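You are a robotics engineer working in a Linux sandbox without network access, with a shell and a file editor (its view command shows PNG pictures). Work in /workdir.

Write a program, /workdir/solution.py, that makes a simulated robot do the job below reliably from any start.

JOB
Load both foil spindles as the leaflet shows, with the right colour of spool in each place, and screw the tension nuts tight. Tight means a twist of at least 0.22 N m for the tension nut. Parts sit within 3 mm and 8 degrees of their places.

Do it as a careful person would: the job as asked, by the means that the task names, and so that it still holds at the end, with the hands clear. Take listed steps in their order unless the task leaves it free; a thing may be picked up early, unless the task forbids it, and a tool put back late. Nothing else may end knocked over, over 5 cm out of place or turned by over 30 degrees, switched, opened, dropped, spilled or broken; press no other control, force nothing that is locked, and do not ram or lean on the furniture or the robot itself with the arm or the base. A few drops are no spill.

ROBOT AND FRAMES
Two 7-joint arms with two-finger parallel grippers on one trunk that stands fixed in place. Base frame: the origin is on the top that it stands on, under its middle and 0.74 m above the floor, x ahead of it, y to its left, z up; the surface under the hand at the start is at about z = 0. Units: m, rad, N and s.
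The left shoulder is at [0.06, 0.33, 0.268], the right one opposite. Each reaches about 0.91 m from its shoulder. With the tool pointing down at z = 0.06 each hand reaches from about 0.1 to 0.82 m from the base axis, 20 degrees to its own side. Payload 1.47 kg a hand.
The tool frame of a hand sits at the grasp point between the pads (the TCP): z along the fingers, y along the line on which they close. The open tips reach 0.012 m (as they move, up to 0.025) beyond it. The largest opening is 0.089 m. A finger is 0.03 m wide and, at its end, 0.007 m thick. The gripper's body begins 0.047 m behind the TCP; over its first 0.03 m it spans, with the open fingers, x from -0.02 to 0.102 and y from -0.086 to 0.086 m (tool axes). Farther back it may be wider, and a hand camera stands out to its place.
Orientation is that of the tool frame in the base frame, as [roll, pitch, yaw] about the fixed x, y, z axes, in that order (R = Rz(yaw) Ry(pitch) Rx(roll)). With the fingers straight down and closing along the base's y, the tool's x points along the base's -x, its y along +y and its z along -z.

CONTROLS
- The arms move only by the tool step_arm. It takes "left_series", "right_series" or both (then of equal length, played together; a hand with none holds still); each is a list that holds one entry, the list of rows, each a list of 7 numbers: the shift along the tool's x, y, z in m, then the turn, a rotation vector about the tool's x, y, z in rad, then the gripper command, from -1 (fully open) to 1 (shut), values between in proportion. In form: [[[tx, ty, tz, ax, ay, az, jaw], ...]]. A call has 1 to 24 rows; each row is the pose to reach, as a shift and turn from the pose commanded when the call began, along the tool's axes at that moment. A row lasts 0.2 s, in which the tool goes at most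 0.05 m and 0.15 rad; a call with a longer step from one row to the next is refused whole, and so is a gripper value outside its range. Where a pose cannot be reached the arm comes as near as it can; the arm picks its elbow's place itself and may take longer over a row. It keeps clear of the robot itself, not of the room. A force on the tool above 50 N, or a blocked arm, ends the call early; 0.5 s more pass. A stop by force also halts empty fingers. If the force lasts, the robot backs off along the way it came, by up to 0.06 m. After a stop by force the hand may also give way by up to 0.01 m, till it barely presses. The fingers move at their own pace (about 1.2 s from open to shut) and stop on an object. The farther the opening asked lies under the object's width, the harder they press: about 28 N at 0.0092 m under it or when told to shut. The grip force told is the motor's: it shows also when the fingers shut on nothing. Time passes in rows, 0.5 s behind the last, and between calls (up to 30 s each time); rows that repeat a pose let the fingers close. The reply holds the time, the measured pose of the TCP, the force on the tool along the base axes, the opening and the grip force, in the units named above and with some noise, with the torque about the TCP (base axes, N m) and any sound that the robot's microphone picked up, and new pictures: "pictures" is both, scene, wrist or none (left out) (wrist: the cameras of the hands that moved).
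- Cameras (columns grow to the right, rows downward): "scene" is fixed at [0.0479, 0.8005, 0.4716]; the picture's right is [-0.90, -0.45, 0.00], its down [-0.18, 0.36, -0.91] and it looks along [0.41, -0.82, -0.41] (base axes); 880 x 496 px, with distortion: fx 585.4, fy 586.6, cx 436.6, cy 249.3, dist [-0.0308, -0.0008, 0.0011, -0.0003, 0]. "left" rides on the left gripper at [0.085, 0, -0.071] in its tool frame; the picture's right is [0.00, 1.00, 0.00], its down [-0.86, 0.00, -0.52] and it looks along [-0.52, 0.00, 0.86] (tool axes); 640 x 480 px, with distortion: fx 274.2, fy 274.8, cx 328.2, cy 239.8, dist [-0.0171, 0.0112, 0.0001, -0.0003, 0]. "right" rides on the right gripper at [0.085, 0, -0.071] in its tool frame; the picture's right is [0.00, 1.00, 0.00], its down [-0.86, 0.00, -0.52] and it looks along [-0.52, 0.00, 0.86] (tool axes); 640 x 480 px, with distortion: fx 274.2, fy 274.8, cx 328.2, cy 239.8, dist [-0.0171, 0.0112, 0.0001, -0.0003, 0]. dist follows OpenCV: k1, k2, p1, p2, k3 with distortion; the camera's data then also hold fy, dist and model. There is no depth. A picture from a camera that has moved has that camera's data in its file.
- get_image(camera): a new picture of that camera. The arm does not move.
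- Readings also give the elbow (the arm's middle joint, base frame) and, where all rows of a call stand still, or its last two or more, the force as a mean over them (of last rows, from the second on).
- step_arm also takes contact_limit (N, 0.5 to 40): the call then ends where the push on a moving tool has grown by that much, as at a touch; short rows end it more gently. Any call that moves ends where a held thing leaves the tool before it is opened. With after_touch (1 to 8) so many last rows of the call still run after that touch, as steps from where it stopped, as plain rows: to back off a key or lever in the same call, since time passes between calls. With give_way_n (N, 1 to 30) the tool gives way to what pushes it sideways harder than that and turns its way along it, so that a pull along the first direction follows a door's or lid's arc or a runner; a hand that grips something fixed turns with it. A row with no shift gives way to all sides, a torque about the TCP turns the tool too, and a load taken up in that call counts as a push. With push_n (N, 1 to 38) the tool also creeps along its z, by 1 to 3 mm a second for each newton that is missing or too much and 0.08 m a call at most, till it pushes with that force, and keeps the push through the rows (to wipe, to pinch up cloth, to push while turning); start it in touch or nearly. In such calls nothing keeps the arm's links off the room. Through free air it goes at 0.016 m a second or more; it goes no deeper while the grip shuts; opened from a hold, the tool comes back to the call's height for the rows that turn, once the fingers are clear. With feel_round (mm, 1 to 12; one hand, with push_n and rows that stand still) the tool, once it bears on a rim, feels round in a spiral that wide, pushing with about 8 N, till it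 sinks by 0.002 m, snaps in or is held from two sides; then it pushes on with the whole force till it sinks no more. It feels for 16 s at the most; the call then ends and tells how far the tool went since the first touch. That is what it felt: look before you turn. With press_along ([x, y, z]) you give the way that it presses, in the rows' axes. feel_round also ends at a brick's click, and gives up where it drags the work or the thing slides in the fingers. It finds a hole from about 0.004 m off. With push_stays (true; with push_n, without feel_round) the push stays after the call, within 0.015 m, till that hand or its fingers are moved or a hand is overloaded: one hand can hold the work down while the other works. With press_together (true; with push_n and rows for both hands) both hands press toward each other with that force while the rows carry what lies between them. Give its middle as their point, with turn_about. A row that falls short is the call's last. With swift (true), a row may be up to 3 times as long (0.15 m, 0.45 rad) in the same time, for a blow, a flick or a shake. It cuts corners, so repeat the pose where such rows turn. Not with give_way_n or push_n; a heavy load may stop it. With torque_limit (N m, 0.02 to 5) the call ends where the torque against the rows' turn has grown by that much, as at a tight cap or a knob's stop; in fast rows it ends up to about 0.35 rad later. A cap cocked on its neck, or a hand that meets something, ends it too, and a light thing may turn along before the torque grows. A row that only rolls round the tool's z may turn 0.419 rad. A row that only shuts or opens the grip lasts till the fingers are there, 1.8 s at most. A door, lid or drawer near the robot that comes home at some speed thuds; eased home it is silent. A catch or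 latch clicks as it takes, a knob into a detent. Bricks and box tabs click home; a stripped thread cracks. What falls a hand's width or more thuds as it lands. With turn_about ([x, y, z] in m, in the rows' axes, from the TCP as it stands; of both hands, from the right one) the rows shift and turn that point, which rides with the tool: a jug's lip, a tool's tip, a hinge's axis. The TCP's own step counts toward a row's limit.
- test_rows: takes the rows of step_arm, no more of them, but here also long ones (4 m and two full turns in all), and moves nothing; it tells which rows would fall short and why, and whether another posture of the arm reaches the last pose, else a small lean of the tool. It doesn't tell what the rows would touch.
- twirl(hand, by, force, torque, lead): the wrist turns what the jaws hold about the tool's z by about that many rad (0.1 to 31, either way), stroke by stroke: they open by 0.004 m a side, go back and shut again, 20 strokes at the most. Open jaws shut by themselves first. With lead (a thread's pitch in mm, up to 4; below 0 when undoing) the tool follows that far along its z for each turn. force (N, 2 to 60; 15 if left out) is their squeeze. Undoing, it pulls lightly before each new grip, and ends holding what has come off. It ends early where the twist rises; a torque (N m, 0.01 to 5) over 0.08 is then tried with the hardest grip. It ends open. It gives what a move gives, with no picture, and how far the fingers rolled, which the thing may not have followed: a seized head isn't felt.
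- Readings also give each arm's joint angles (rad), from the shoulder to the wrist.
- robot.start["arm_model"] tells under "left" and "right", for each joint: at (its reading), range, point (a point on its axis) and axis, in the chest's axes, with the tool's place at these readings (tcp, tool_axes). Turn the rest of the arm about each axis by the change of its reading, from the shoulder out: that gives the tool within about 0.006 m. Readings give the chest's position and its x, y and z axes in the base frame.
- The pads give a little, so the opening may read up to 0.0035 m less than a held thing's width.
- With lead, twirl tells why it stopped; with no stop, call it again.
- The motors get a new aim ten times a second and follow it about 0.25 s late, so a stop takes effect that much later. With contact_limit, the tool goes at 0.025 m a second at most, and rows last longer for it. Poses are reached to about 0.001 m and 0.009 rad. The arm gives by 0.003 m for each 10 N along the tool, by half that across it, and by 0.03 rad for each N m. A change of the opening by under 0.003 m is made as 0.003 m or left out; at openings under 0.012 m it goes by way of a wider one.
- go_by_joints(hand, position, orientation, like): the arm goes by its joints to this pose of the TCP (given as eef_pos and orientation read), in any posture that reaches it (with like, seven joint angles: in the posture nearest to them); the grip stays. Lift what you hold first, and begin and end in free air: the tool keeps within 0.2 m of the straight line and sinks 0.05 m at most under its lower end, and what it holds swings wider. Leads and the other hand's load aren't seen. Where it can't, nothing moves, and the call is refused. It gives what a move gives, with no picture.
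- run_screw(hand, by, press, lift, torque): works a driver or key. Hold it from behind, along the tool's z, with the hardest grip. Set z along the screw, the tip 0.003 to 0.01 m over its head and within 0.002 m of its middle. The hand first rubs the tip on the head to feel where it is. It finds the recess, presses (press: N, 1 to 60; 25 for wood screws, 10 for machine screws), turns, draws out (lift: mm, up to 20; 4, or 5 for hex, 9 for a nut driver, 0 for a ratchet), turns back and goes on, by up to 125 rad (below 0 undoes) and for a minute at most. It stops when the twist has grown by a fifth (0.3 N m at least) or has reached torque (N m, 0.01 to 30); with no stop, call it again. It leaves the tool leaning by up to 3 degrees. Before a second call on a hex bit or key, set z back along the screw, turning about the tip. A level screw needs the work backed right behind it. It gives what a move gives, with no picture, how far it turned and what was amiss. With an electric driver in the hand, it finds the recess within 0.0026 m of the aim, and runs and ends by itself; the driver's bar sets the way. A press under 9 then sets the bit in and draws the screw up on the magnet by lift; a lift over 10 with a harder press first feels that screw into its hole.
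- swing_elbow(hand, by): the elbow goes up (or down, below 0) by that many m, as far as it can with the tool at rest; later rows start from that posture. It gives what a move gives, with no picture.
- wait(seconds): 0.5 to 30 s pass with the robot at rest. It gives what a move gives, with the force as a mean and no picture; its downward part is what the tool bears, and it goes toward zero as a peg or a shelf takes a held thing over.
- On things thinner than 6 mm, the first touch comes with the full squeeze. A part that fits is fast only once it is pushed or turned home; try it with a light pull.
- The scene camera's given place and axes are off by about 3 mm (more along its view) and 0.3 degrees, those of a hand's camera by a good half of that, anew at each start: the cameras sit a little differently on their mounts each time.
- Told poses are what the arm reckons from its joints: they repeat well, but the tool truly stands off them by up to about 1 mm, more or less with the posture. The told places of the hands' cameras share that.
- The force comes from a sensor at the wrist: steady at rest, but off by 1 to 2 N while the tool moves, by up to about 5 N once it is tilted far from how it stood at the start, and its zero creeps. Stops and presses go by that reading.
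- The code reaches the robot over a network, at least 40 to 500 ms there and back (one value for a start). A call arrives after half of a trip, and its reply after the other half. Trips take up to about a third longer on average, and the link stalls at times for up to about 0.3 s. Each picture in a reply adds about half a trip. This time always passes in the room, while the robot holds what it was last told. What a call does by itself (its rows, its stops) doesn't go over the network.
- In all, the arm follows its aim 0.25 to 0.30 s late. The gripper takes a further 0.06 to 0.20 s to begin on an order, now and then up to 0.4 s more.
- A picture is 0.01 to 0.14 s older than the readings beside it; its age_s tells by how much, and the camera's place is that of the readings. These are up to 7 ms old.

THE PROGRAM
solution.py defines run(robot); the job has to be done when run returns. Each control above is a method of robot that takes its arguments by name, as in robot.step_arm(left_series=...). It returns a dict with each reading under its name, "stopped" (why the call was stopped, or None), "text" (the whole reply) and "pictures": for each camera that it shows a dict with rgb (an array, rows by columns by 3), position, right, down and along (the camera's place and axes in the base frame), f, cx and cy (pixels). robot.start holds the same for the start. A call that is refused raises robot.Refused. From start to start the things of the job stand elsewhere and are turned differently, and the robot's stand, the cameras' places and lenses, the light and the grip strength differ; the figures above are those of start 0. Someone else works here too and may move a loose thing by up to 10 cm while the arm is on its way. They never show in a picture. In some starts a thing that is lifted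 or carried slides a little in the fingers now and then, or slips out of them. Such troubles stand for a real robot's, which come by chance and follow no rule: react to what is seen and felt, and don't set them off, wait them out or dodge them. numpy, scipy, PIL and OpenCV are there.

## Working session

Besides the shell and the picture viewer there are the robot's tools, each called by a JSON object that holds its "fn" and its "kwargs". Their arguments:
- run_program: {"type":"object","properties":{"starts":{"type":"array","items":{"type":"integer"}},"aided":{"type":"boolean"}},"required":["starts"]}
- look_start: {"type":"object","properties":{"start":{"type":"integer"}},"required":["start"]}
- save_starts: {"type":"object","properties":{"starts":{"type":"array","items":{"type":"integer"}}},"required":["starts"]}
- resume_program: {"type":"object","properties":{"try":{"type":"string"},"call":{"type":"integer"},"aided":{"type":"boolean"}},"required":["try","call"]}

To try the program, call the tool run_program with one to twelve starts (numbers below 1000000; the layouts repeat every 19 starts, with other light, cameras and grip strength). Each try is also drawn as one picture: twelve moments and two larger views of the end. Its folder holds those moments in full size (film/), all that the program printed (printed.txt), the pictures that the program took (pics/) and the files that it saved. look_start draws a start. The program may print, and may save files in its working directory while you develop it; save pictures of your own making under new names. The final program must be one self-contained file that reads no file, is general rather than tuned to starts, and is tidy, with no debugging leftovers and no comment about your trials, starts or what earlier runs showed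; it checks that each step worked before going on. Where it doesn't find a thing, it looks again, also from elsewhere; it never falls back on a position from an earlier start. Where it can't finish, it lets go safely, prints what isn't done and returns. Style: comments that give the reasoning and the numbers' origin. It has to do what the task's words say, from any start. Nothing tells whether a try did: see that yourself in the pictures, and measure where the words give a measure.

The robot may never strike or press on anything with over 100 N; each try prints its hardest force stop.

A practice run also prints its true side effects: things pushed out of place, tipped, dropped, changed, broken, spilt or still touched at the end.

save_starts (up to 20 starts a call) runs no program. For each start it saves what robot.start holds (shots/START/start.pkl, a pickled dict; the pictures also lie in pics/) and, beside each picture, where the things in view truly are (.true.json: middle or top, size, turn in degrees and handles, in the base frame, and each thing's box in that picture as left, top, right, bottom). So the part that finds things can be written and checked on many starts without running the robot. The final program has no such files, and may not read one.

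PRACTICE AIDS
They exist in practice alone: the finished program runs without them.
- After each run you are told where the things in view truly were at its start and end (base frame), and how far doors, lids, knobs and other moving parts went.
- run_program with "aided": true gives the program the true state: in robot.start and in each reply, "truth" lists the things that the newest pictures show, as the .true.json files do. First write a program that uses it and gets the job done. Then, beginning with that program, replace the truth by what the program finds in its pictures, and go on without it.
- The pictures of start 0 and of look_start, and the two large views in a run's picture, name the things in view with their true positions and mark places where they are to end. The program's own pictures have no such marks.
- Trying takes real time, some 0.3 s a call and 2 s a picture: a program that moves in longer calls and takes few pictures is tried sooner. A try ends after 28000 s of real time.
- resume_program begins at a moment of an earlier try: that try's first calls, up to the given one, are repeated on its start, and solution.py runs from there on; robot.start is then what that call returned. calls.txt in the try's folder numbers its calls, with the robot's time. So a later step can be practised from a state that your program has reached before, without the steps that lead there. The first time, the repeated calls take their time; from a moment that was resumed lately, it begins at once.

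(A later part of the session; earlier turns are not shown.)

```bash
cd /workdir && cat dev/exp_common.py dev/exp2.py dev/exp3.py dev/exp4.py dev/rec.py dev/cam.py dev/mont.py dev/crops.py
```

```text
import time
np.set_printoptions(precision=4,suppress=True,linewidth=160)
def extra(reply):
    return ' | '.join(l for l in reply['text'].split('\n') if not l.startswith(('left_','right_','chest','time_s','left joints','right joints')))
class X:
    def __init__(s,robot,leaf,T=None):
        print(robot.start.keys()); robot.start.setdefault('arm_model',MODEL)
        s.robot=robot; s.arms={h:Arm(robot,h) for h in HANDS}; s.rng=np.random.default_rng(0)
        T=T or robot.start['truth']; s.parts=[t for t in T if not t['name'].startswith('spindle')]
        st=[t for t in T if t['name']=='spindle stand'][0]
        s.stand=flat_pose(*st['centre'][:2],np.radians(st['yaw'])); s.leaf=leaf; s.level=[0.016,0.016]
    def sp(s,i): return s.stand.out([(-0.061,0.061)[i],0,0])
    def space(s,arm,opening,skip=None,spindle=None):
        S=list(MAST)+[Box(s.stand,(0.12,0.055,0.016)),Box(flat_pose(1.2,0,0),(0.5,2,2)),Box(flat_pose(0,-1.2,0),(2,0.5,2))]
        L=flat_pose(*s.leaf,0.133); S.append(Box(Pose(L.p,L.R@turn([np.radians(54),0,0])),(0.21,0.165,0.005)))
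        for i in (0,1):
            if i!=spindle: S+=[Rod(s.sp(i),s.sp(i)+0.169*UP,0.006),Rod(s.sp(i),s.sp(i)+s.level[i]*UP,0.025)]
        for t in s.parts:
            if t is not skip: c=np.array(t['centre']); S.append(Rod(c*[1,1,0],c*[1,1,2],t['size'][0]/2))
        o=[a for a in s.arms.values() if a is not arm][0]
        C,r=o.chain.balls(o.joints[None],hand_balls(0.089)[::4]); sh=o.chain.shoulder
        S.append(Rod(sh*[1,1,0],sh+0.05*UP,0.085))
        return Space(arm.chain,hand_balls(opening),S,(C[0],r))
    def travel(s,arm,q):
        sp=s.space(arm,arm.width); t=time.time(); way=sp.route(arm.joints,q,s.rng); t=time.time()-t
        a=arm.joints; t0=arm.reply['time_s']; n=0
        for b in way:
            for c in sp.legs(a,b): arm.go(c); n+=1
            a=b
        print('  travel',len(way),n,'%.2f'%t,'q',q.round(2),'dq',np.abs(arm.joints-q).max().round(3))
    def rep(s,arm,tag):
        print('  ',tag,arm.reply['time_s'],'z %.4f'%arm.pose.p[2],'err',((arm.pose.p-arm.aim.p)*1e3).round(1),(turn_vector(arm.pose.R@arm.aim.R.T)*1e3).round(0),'F',arm.force.round(1),'M',arm.read('moment'),'w',arm.width,arm.read('grip_force'),extra(arm.reply))
def grip_pose(point,heading,lean,s,width):
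    R=tool_axes(heading,lean)
    return Pose(point-s*level(heading)-R@[-PAD_HALF,0,fingertip(width)],R)
def run(robot):
    T=[dict(name='spindle stand',centre=[.444,-.035,0],yaw=-86)]+[dict(name=n,centre=c,size=[w]) for n,c,w in [('wide foil spool',[0.576, 0.052, 0.025],.05),('end cone',[0.217, 0.179, 0.011],.042),('end cone',[0.241, -0.261, 0.011],.042),('tension spring',[0.415, 0.173, 0.01],.024),('tension spring',[0.203, -0.338, 0.01],.024),('tension nut',[0.364,-0.398,0.008],.034)]]
    x=X(robot,(0.60,0.325,-np.pi/2),T); x.level=[0.136,0.136]; x.parts=x.parts[-2:]
    def find(px,py): return min(x.parts,key=lambda t:np.hypot(t['centre'][0]-px,t['centre'][1]-py))
    # xy, spindle, corner height over part bottom, lean, s, bottom under seat, rise
    plan=[((.36,.343),0,1.5,34,3,0,10),((.325,.015),1,1.5,34,3,0,10),((.159,.043),0,1.5,34,3,0,10),((.358,-.284),1,1.5,34,3,0,10),
      ((.553,-.209),0,22,30,9,0,50),((.429,-.238),1,6,30,9,0,30),((.291,.084),0,11,32,5,12,10),((.497,-.325),1,11,32,5,12,10),
      ((.311,.211),0,8,0,15,0,30),((.576,.052),1,22,30,9,0,50),((.217,.179),0,12,0,15,12,10),((.241,-.261),1,12,0,15,12,10),
      ((.415,.173),0,2,0,15,0,20),((.203,-.338),1,2,0,15,0,20),((.364,-.398),0,3,0,15,0,16)]
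    for xy,i,h,lean,s,under,rise in plan[14:]:
        t=find(*xy); w=t['size'][0]; lean=np.radians(lean); s*=MM; h*=MM; op=w+0.018
        foot=np.array(t['centre'])*[1,1,0]; H=np.arange(24)*np.pi/12; best=None; t0=time.time()
        seat=x.level[i]-under*MM; low=max(seat+h,0.169-0.133) if lean else seat+h
        for arm in x.arms.values():
            A=[[grip_pose(foot+(h+d)*UP,a,lean,s,w) for d in (0.08,0)] for a in H]
            Bp=[[grip_pose(x.sp(i)+z*UP,a,lean,s,w) for z in (0.169+h+0.03,low)] for a in H]
            oa=x.space(arm,op,skip=t).options(A,arm.joints,0.003,0.015)
            if not oa: continue
            ob=x.space(arm,op,skip=t,spindle=i).options(Bp,oa[0][2],0.005,0.02)
            if ob and (best is None or oa[0][0]+ob[0][0]<best[0]): best=(oa[0][0]+ob[0][0],arm,A[oa[0][1]],oa[0][2],Bp[ob[0][1]],ob[0][2])
        c,arm,A,qa,Bp,qb=best; print(t['name'],i,arm.side,'cost %.2f plan %.1fs'%(c,time.time()-t0))
        x.travel(arm,qa); arm.opening=op; arm.move(A[0],rest=2,pictures='wrist'); x.rep(arm,'hover')
        arm.move(A[1].shifted(0.01*UP),step=0.02); arm.move(A[1],step=0.003,contact_limit=6); x.rep(arm,'down')
        arm.set_opening(0); x.rep(arm,'shut'); arm.move(A[0],step=0.02); x.rep(arm,'lift'); x.parts.remove(t)
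        x.travel(arm,qb); arm.move(Bp[0].shifted(-0.026*UP),rest=3,pictures='both'); x.rep(arm,'above')
        print('     truth',[(u['centre'],u['tilt']) for u in arm.reply['truth'] if u['name']==t['name'] and u['centre'][2]>0.16],x.sp(i))
        if t['name']=='tension nut': break
        arm.shift(-0.03*UP,step=0.003,rest=3,contact_limit=6); x.rep(arm,'on')
        arm.move(Bp[1].shifted(-0.001*UP),step=0.01,rest=3,contact_limit=6,pictures='both'); x.rep(arm,'seat')
        arm.set_opening(op); x.rep(arm,'open'); arm.move(Bp[0],step=0.03,pictures='wrist'); x.rep(arm,'up')
        x.level[i]+=rise*MM
        q=np.array([0,-0.6,0,2.1,0,1.5,0.]); 
        x.travel(arm,q)

    arm.shift(-0.02*UP,step=0.001,rest=3,contact_limit=4,pictures='both'); x.rep(arm,'touch')
    def tr(): print('     truth',[(u['name'],u['centre'],u['yaw'],u['tilt']) for u in robot.get_image(camera='scene')['truth'] if u['name']=='spindle stand' or u['centre'][2]>0.14 and u['centre'][1]>0])
    tr()
    for k in range(5):
        arm.reply=robot.twirl(hand=arm.side,by=(6.28,20)[k>0],lead=1.25,torque=0.3); x.rep(arm,'twirl'); print(arm.joints,[k for k in arm.reply if not k.startswith(('left','right'))]); tr()
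        if arm.reply['stopped']: break
def run(robot):
    T=[dict(name='spindle stand',centre=[.444,-.035,0],yaw=-86)]+[dict(name=n,centre=c,size=[w]) for n,c,w in [('wide foil spool',[0.576, 0.052, 0.025],.05),('end cone',[0.217, 0.179, 0.011],.042),('end cone',[0.241, -0.261, 0.011],.042),('tension spring',[0.415, 0.173, 0.01],.024),('tension spring',[0.203, -0.338, 0.01],.024),('tension nut',[0.364,-0.398,0.008],.034)]]
    x=X(robot,(0.60,0.325,-np.pi/2),T); x.level=[0.136,0.136]; x.parts=x.parts[-2:]
    def find(px,py): return min(x.parts,key=lambda t:np.hypot(t['centre'][0]-px,t['centre'][1]-py))
    # xy, spindle, corner height over part bottom, lean, s, bottom under seat, rise
    plan=[((.36,.343),0,1.5,34,3,0,10),((.325,.015),1,1.5,34,3,0,10),((.159,.043),0,1.5,34,3,0,10),((.358,-.284),1,1.5,34,3,0,10),
      ((.553,-.209),0,22,30,9,0,50),((.429,-.238),1,6,30,9,0,30),((.291,.084),0,11,32,5,12,10),((.497,-.325),1,11,32,5,12,10),
      ((.311,.211),0,8,0,15,0,30),((.576,.052),1,22,30,9,0,50),((.217,.179),0,12,0,15,12,10),((.241,-.261),1,12,0,15,12,10),
      ((.415,.173),0,2,0,15,0,20),((.203,-.338),1,2,0,15,0,20),((.364,-.398),0,3,0,15,0,16)]
    for xy,i,h,lean,s,under,rise in plan[14:]:
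        t=find(*xy); w=t['size'][0]; lean=np.radians(lean); s*=MM; h*=MM; op=w+0.018
        foot=np.array(t['centre'])*[1,1,0]; H=np.arange(24)*np.pi/12; best=None; t0=time.time()
        seat=x.level[i]-under*MM; low=max(seat+h,0.169-0.133) if lean else seat+h
        for arm in x.arms.values():
            A=[[grip_pose(foot+(h+d)*UP,a,lean,s,w) for d in (0.08,0)] for a in H]
            Bp=[[grip_pose(x.sp(i)+z*UP,a,lean,s,w) for z in (0.169+h+0.03,low)] for a in H]
            oa=x.space(arm,op,skip=t).options(A,arm.joints,0.003,0.015)
            if not oa: continue
            ob=x.space(arm,op,skip=t,spindle=i).options(Bp,oa[0][2],0.005,0.02)
            if ob and (best is None or oa[0][0]+ob[0][0]<best[0]): best=(oa[0][0]+ob[0][0],arm,A[oa[0][1]],oa[0][2],Bp[ob[0][1]],ob[0][2])
        c,arm,A,qa,Bp,qb=best; print(t['name'],i,arm.side,'cost %.2f plan %.1fs'%(c,time.time()-t0))
        x.travel(arm,qa); arm.opening=op; arm.move(A[0],rest=2,pictures='wrist'); x.rep(arm,'hover')
        arm.move(A[1].shifted(0.01*UP),step=0.02); arm.move(A[1],step=0.003,contact_limit=6); x.rep(arm,'down')
        arm.set_opening(0); x.rep(arm,'shut'); arm.move(A[0],step=0.02); x.rep(arm,'lift'); x.parts.remove(t)
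        x.travel(arm,qb); arm.move(Bp[0].shifted(-0.026*UP),rest=3,pictures='both'); x.rep(arm,'above')
        print('     truth',[(u['centre'],u['tilt']) for u in arm.reply['truth'] if u['name']==t['name'] and u['centre'][2]>0.16],x.sp(i))
        if t['name']=='tension nut': break
        arm.shift(-0.03*UP,step=0.003,rest=3,contact_limit=6); x.rep(arm,'on')
        arm.move(Bp[1].shifted(-0.001*UP),step=0.01,rest=3,contact_limit=6,pictures='both'); x.rep(arm,'seat')
        arm.set_opening(op); x.rep(arm,'open'); arm.move(Bp[0],step=0.03,pictures='wrist'); x.rep(arm,'up')
        x.level[i]+=rise*MM
        q=np.array([0,-0.6,0,2.1,0,1.5,0.]); 
        x.travel(arm,q)


    top=arm.aim
    for off in (1.0,1.6,2.2,2.8):
        arm.move(top.shifted([off*MM,0,0])); arm.shift(-0.02*UP,step=0.0015,rest=2,contact_limit=4); x.rep(arm,'touch %.1f'%off)
        if off<2.5: arm.shift(0.01*UP)
    arm.move(rest=2,push_n=6,feel_round=4); x.rep(arm,'feel'); print(arm.pose.p-top.p)
    def stroke(by,rate,lead,then=None,**kw):
        n=int(np.ceil(abs(by)/rate)); jaw=lambda: float(1-2*arm.opening/MAX_OPENING)
        rows=[[0,0,lead*by*k/n/2/np.pi,0,0,by*k/n,jaw()] for k in range(1,n+1)]
        if then is not None: arm.opening=then; rows.append(rows[-1][:6]+[jaw()])
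        arm.reply=robot.step_arm(**{arm.side+'_series':[rows]},**kw)
        arm.aim=arm.pose if arm.reply['stopped'] else Pose(arm.aim.out(rows[-1][:3]),arm.aim.R@turn(rows[-1][3:6]))
        x.rep(arm,'stroke %.2f q7 %.2f'%(by,arm.joints[6])); return not arm.reply['stopped']
    arm.set_opening(0.029)
    try: stroke(2.8-arm.joints[6],0.4,1.25*MM,torque_limit=0.15); lead=1.25*MM
    except robot.Refused as e: print('refused',e); lead=0; stroke(2.8-arm.joints[6],0.4,0,torque_limit=0.15)
    arm.set_opening(0.044)
    for k in range(8):
        stroke(-5.6,0.4,0,then=0.029)
        if not stroke(5.6,0.4,lead,then=0.044,torque_limit=0.15): break
    print(arm.joints)
    arm.set_opening(0.044); stroke(-arm.joints[6],0.4,0,then=0)
    for lim in (0.3,0.3,0.5,2):
        stroke(0.5,0.025,0,torque_limit=lim); arm.move(rest=3); x.rep(arm,'rest')
    arm.set_opening(0.05); arm.shift(0.05*UP,pictures='both')
def run(robot):
    arms=[Arm(robot,h) for h in HANDS]
    for arm in arms:
        y=np.sign(arm.chain.shoulder[1])*0.2
        Q=arm.chain.postures(Pose(np.array([0.25,y,0.38]),tool_axes(np.arctan2(y-arm.chain.shoulder[1],0.19),0)))
        q=Q[arm.chain.awkwardness(Q).argmin()]; s=np.sign(arm.joints[6]); q[6]=2.1*s
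        arm.go(q); robot.get_image(camera=arm.side); print(q.round(2),arm.joints)
        for k in range(2):
            arm.move(Pose(arm.aim.p,arm.aim.R@turn([0,0,-s*arm.chain.axes[6,2]*2.1])),swing=0.4,pictures='wrist')
    robot.get_image(camera='scene')

import pickle as _pickle, time as _time
class _Rec:
    """Practice only: records every call and reply."""
    def __init__(s,robot):
        s._r=robot; s.start=robot.start; s.Refused=robot.Refused; s._f=open('log.pkl','wb'); s._n=0; s._put('start',{},robot.start)
    def _put(s,name,kw,r):
        r=dict(r)
        if r.get('pictures'): r['pictures']={c:{**{k:v for k,v in p.items() if k!='rgb'},'sum':int(p['rgb'].astype('int64').sum())} for c,p in r['pictures'].items()}
        _pickle.dump((name,kw,r),s._f); s._f.flush()
    def __getattr__(s,name):
        def f(**kw):
            try: r=getattr(s._r,name)(**kw)
            except s.Refused as e: s._put(name,kw,{'refused':str(e)}); raise
            s._n+=1; s.last=r; s._put(name,kw,r); return r
        return f
_run=run
def run(robot): _run(_Rec(robot))
import numpy as np, json, cv2
from scipy.spatial.transform import Rotation as Rot
def load(p):
    c=json.load(open(p+'.json')); c['bgr']=cv2.imread(p+'.png'); c['rgb']=c['bgr'][...,::-1].copy(); return c
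def proj(c,P):
    P=np.asarray(P,float); q=(P-np.array(c['position']))@np.array([c['right'],c['down'],c['along']]).T
    x,y=q[...,0]/q[...,2],q[...,1]/q[...,2]; k1,k2,p1,p2,k3=c['dist']; r2=x*x+y*y; g=1+k1*r2+k2*r2**2+k3*r2**3
    return np.stack([c['f']*(x*g+2*p1*x*y+p2*(r2+2*x*x))+c['cx'],c['fy']*(y*g+p1*(r2+2*y*y)+2*p2*x*y)+c['cy']],-1)
def plane(c,o,u,v,ur,vr,s=4,grid=10):
    U,V=np.meshgrid(np.arange(ur[0],ur[1],1/s),np.arange(vr[0],vr[1],1/s))
    P=np.array(o)+U[...,None]*1e-3*np.array(u)+V[...,None]*1e-3*np.array(v)
    m=proj(c,P).astype(np.float32); im=cv2.remap(c['bgr'],m[...,0],m[...,1],cv2.INTER_CUBIC)
    if grid:
        ov=im.copy()
        for a in range(int(np.ceil(ur[0]/grid))*grid,ur[1],grid):
            x=int((a-ur[0])*s); cv2.line(ov,(x,0),(x,im.shape[0]),(0,0,255) if a==0 else (255,200,0),1)
        for a in range(int(np.ceil(vr[0]/grid))*grid,vr[1],grid):
            y=int((a-vr[0])*s); cv2.line(ov,(0,y),(im.shape[1],y),(0,0,255) if a==0 else (255,200,0),1)
        im=cv2.addWeighted(im,0.65,ov,0.35,0)
        for a in range(int(np.ceil(ur[0]/grid))*grid,ur[1],grid):
            if a%(2*grid)==0: cv2.putText(im,str(a),(int((a-ur[0])*s),12),0,0.4,(0,0,255),1)
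        for a in range(int(np.ceil(vr[0]/grid))*grid,vr[1],grid):
            if a%(2*grid)==0: cv2.putText(im,str(a),(0,int((a-vr[0])*s)),0,0.4,(0,0,255),1)
    return im
import sys,cv2,numpy as np
# mont.py out cols scale files...
out,cols,sc=sys.argv[1],int(sys.argv[2]),float(sys.argv[3])
ims=[]
for f in sys.argv[4:]:
    im=cv2.imread(f); im=cv2.resize(im,None,fx=sc,fy=sc,interpolation=cv2.INTER_AREA if sc<1 else cv2.INTER_CUBIC)
    cv2.putText(im,f.split('/')[-1][:-4],(3,14),0,0.5,(0,0,255),1); ims.append(im)
H=max(i.shape[0] for i in ims); W=max(i.shape[1] for i in ims)
ims=[cv2.copyMakeBorder(i,0,H-i.shape[0],0,W-i.shape[1],0) for i in ims]
while len(ims)%cols: ims.append(np.zeros_like(ims[0]))
cv2.imwrite(out,np.vstack([np.hstack(ims[i:i+cols]) for i in range(0,len(ims),cols)]))
import sys,cv2,numpy as np
# crops.py out cols scale x0 y0 x1 y1 files...
out,cols,sc=sys.argv[1],int(sys.argv[2]),float(sys.argv[3]); x0,y0,x1,y1=map(int,sys.argv[4:8])
ims=[]
for f in sys.argv[8:]:
    im=cv2.resize(cv2.imread(f)[y0:y1,x0:x1],None,fx=sc,fy=sc,interpolation=cv2.INTER_CUBIC)
    cv2.putText(im,f.split('/')[-1][:-4],(3,14),0,0.5,(0,0,255),1); ims.append(im)
while len(ims)%cols: ims.append(np.zeros_like(ims[0]))
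cv2.imwrite(out,np.vstack([np.hstack(ims[i:i+cols]) for i in range(0,len(ims),cols)]))
```

```bash
cd /workdir && ls runs/011_start21 runs/011_start21/pics && cat runs/011_start21/calls.txt | head -30 && cat runs/011_start21/pics/003*.json; ls shots/2 shots/2/pics; cat shots/2/pics/*left*.true.json
```

```text
runs/011_start21:
calls.txt
film
film.png
log.pkl
pics
printed.txt
solution.py

runs/011_start21/pics:
000_left.json
000_left.png
000_right.json
000_right.png
000_scene.json
000_scene.png
002_left.json
002_left.png
003_left.json
003_left.png
004_left.json
004_left.png
007_right.json
007_right.png
008_right.json
008_right.png
009_right.json
009_right.png
011_scene.json
011_scene.png
1 1.5 s go_by_joints
2 1.6 s get_image
3 3.5 s step_arm
4 5.4 s step_arm
5 6.7 s go_by_joints
6 6.8 s get_image
7 8.7 s step_arm
8 10.6 s step_arm
9 10.7 s get_image
{"position": [0.3212, 0.1497, 0.4512], "right": [-0.5822, -0.8131, -0.0012], "down": [-0.6945, 0.4965, 0.5207], "along": [-0.4228, 0.304, -0.8537], "f": 274.2, "cx": 328.2, "cy": 239.8, "fy": 274.8, "dist": [-0.0171, 0.0112, 0.0001, -0.0003, 0], "model": "radial", "age_s": 0.048}shots/2:
pics
start.pkl

shots/2/pics:
000_left.json
000_left.png
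000_left.true.json
000_right.json
000_right.png
000_right.true.json
000_scene.json
000_scene.png
000_scene.true.json
{"time_s": 0.0, "things": [{"name": "spindle stand", "centre": [0.444, -0.035, 0.085], "size": [0.24, 0.11, 0.169], "yaw": -86.0, "tilt": 0, "foot_top_z": [0.0, 0.169], "box": [-3, 116, 254, 229]}, {"name": "brake disc", "centre": [0.36, 0.343, 0.005], "size": [0.038, 0.038, 0.01], "yaw": -30.0, "tilt": 0, "foot_top_z": [0.0, 0.01], "box": [436, 81, 472, 118]}, {"name": "end cone", "centre": [0.159, 0.043, 0.011], "size": [0.042, 0.042, 0.022], "yaw": -55.0, "tilt": 0, "foot_top_z": [0.0, 0.022]}, {"name": "wide foil spool", "centre": [0.553, -0.209, 0.025], "size": [0.05, 0.05, 0.05], "yaw": 108.0, "tilt": 0, "foot_top_z": [0.0, 0.05], "box": [20, 223, 88, 270]}, {"name": "double cone", "centre": [0.291, 0.084, 0.017], "size": [0.042, 0.042, 0.034], "yaw": -24.0, "tilt": 0, "foot_top_z": [0.0, 0.034], "box": [198, -5, 243, 49]}, {"name": "narrow foil spool", "centre": [0.311, 0.211, 0.015], "size": [0.05, 0.05, 0.03], "yaw": -163.0, "tilt": 0, "foot_top_z": [0.0, 0.03], "box": [321, 15, 371, 75]}, {"name": "end cone", "centre": [0.217, 0.179, 0.011], "size": [0.042, 0.042, 0.022], "yaw": -72.0, "tilt": 180, "foot_top_z": [0.0, 0.022]}, {"name": "tension spring", "centre": [0.415, 0.173, 0.01], "size": [0.024, 0.024, 0.02], "yaw": 36.0, "tilt": 0, "foot_top_z": [0.0, 0.02], "box": [302, 137, 322, 160]}, {"name": "brake disc", "centre": [0.325, 0.015, 0.005], "size": [0.038, 0.038, 0.01], "yaw": -164.0, "tilt": 0, "foot_top_z": [0.0, 0.01], "box": [148, 42, 188, 83]}, {"name": "end cone", "centre": [0.358, -0.284, 0.011], "size": [0.042, 0.042, 0.022], "yaw": -9.0, "tilt": 0, "foot_top_z": [0.0, 0.022]}, {"name": "narrow foil spool", "centre": [0.429, -0.238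, 0.015], "size": [0.05, 0.05, 0.03], "yaw": -19.0, "tilt": 0, "foot_top_z": [0.0, 0.03], "box": [-3, 138, 24, 180]}, {"name": "double cone", "centre": [0.497, -0.325, 0.017], "size": [0.042, 0.042, 0.034], "yaw": -152.0, "tilt": 0, "foot_top_z": [0.0, 0.034]}, {"name": "wide foil spool", "centre": [0.576, 0.052, 0.025], "size": [0.05, 0.05, 0.05], "yaw": 17.0, "tilt": 0, "foot_top_z": [0.0, 0.05], "box": [212, 236, 255, 282]}, {"name": "end cone", "centre": [0.241, -0.261, 0.011], "size": [0.042, 0.042, 0.022], "yaw": -93.0, "tilt": 180, "foot_top_z": [0.0, 0.022]}, {"name": "tension spring", "centre": [0.203, -0.338, 0.01], "size": [0.024, 0.024, 0.02], "yaw": -94.0, "tilt": 0, "foot_top_z": [0.0, 0.02]}, {"name": "tension nut", "centre": [0.257, 0.368, 0.008], "size": [0.034, 0.034, 0.016], "yaw": 121.0, "tilt": 0, "foot_top_z": [0.0, 0.016], "box": [487, -7, 521, 5]}]}
```

```bash
cd /workdir && python3 dev/mont.py dev/a.png 3 1 runs/011_start21/pics/00{2,3,4}_left.png runs/011_start21/pics/00{7,8,9}_right.png
```

```text
(no output)
```

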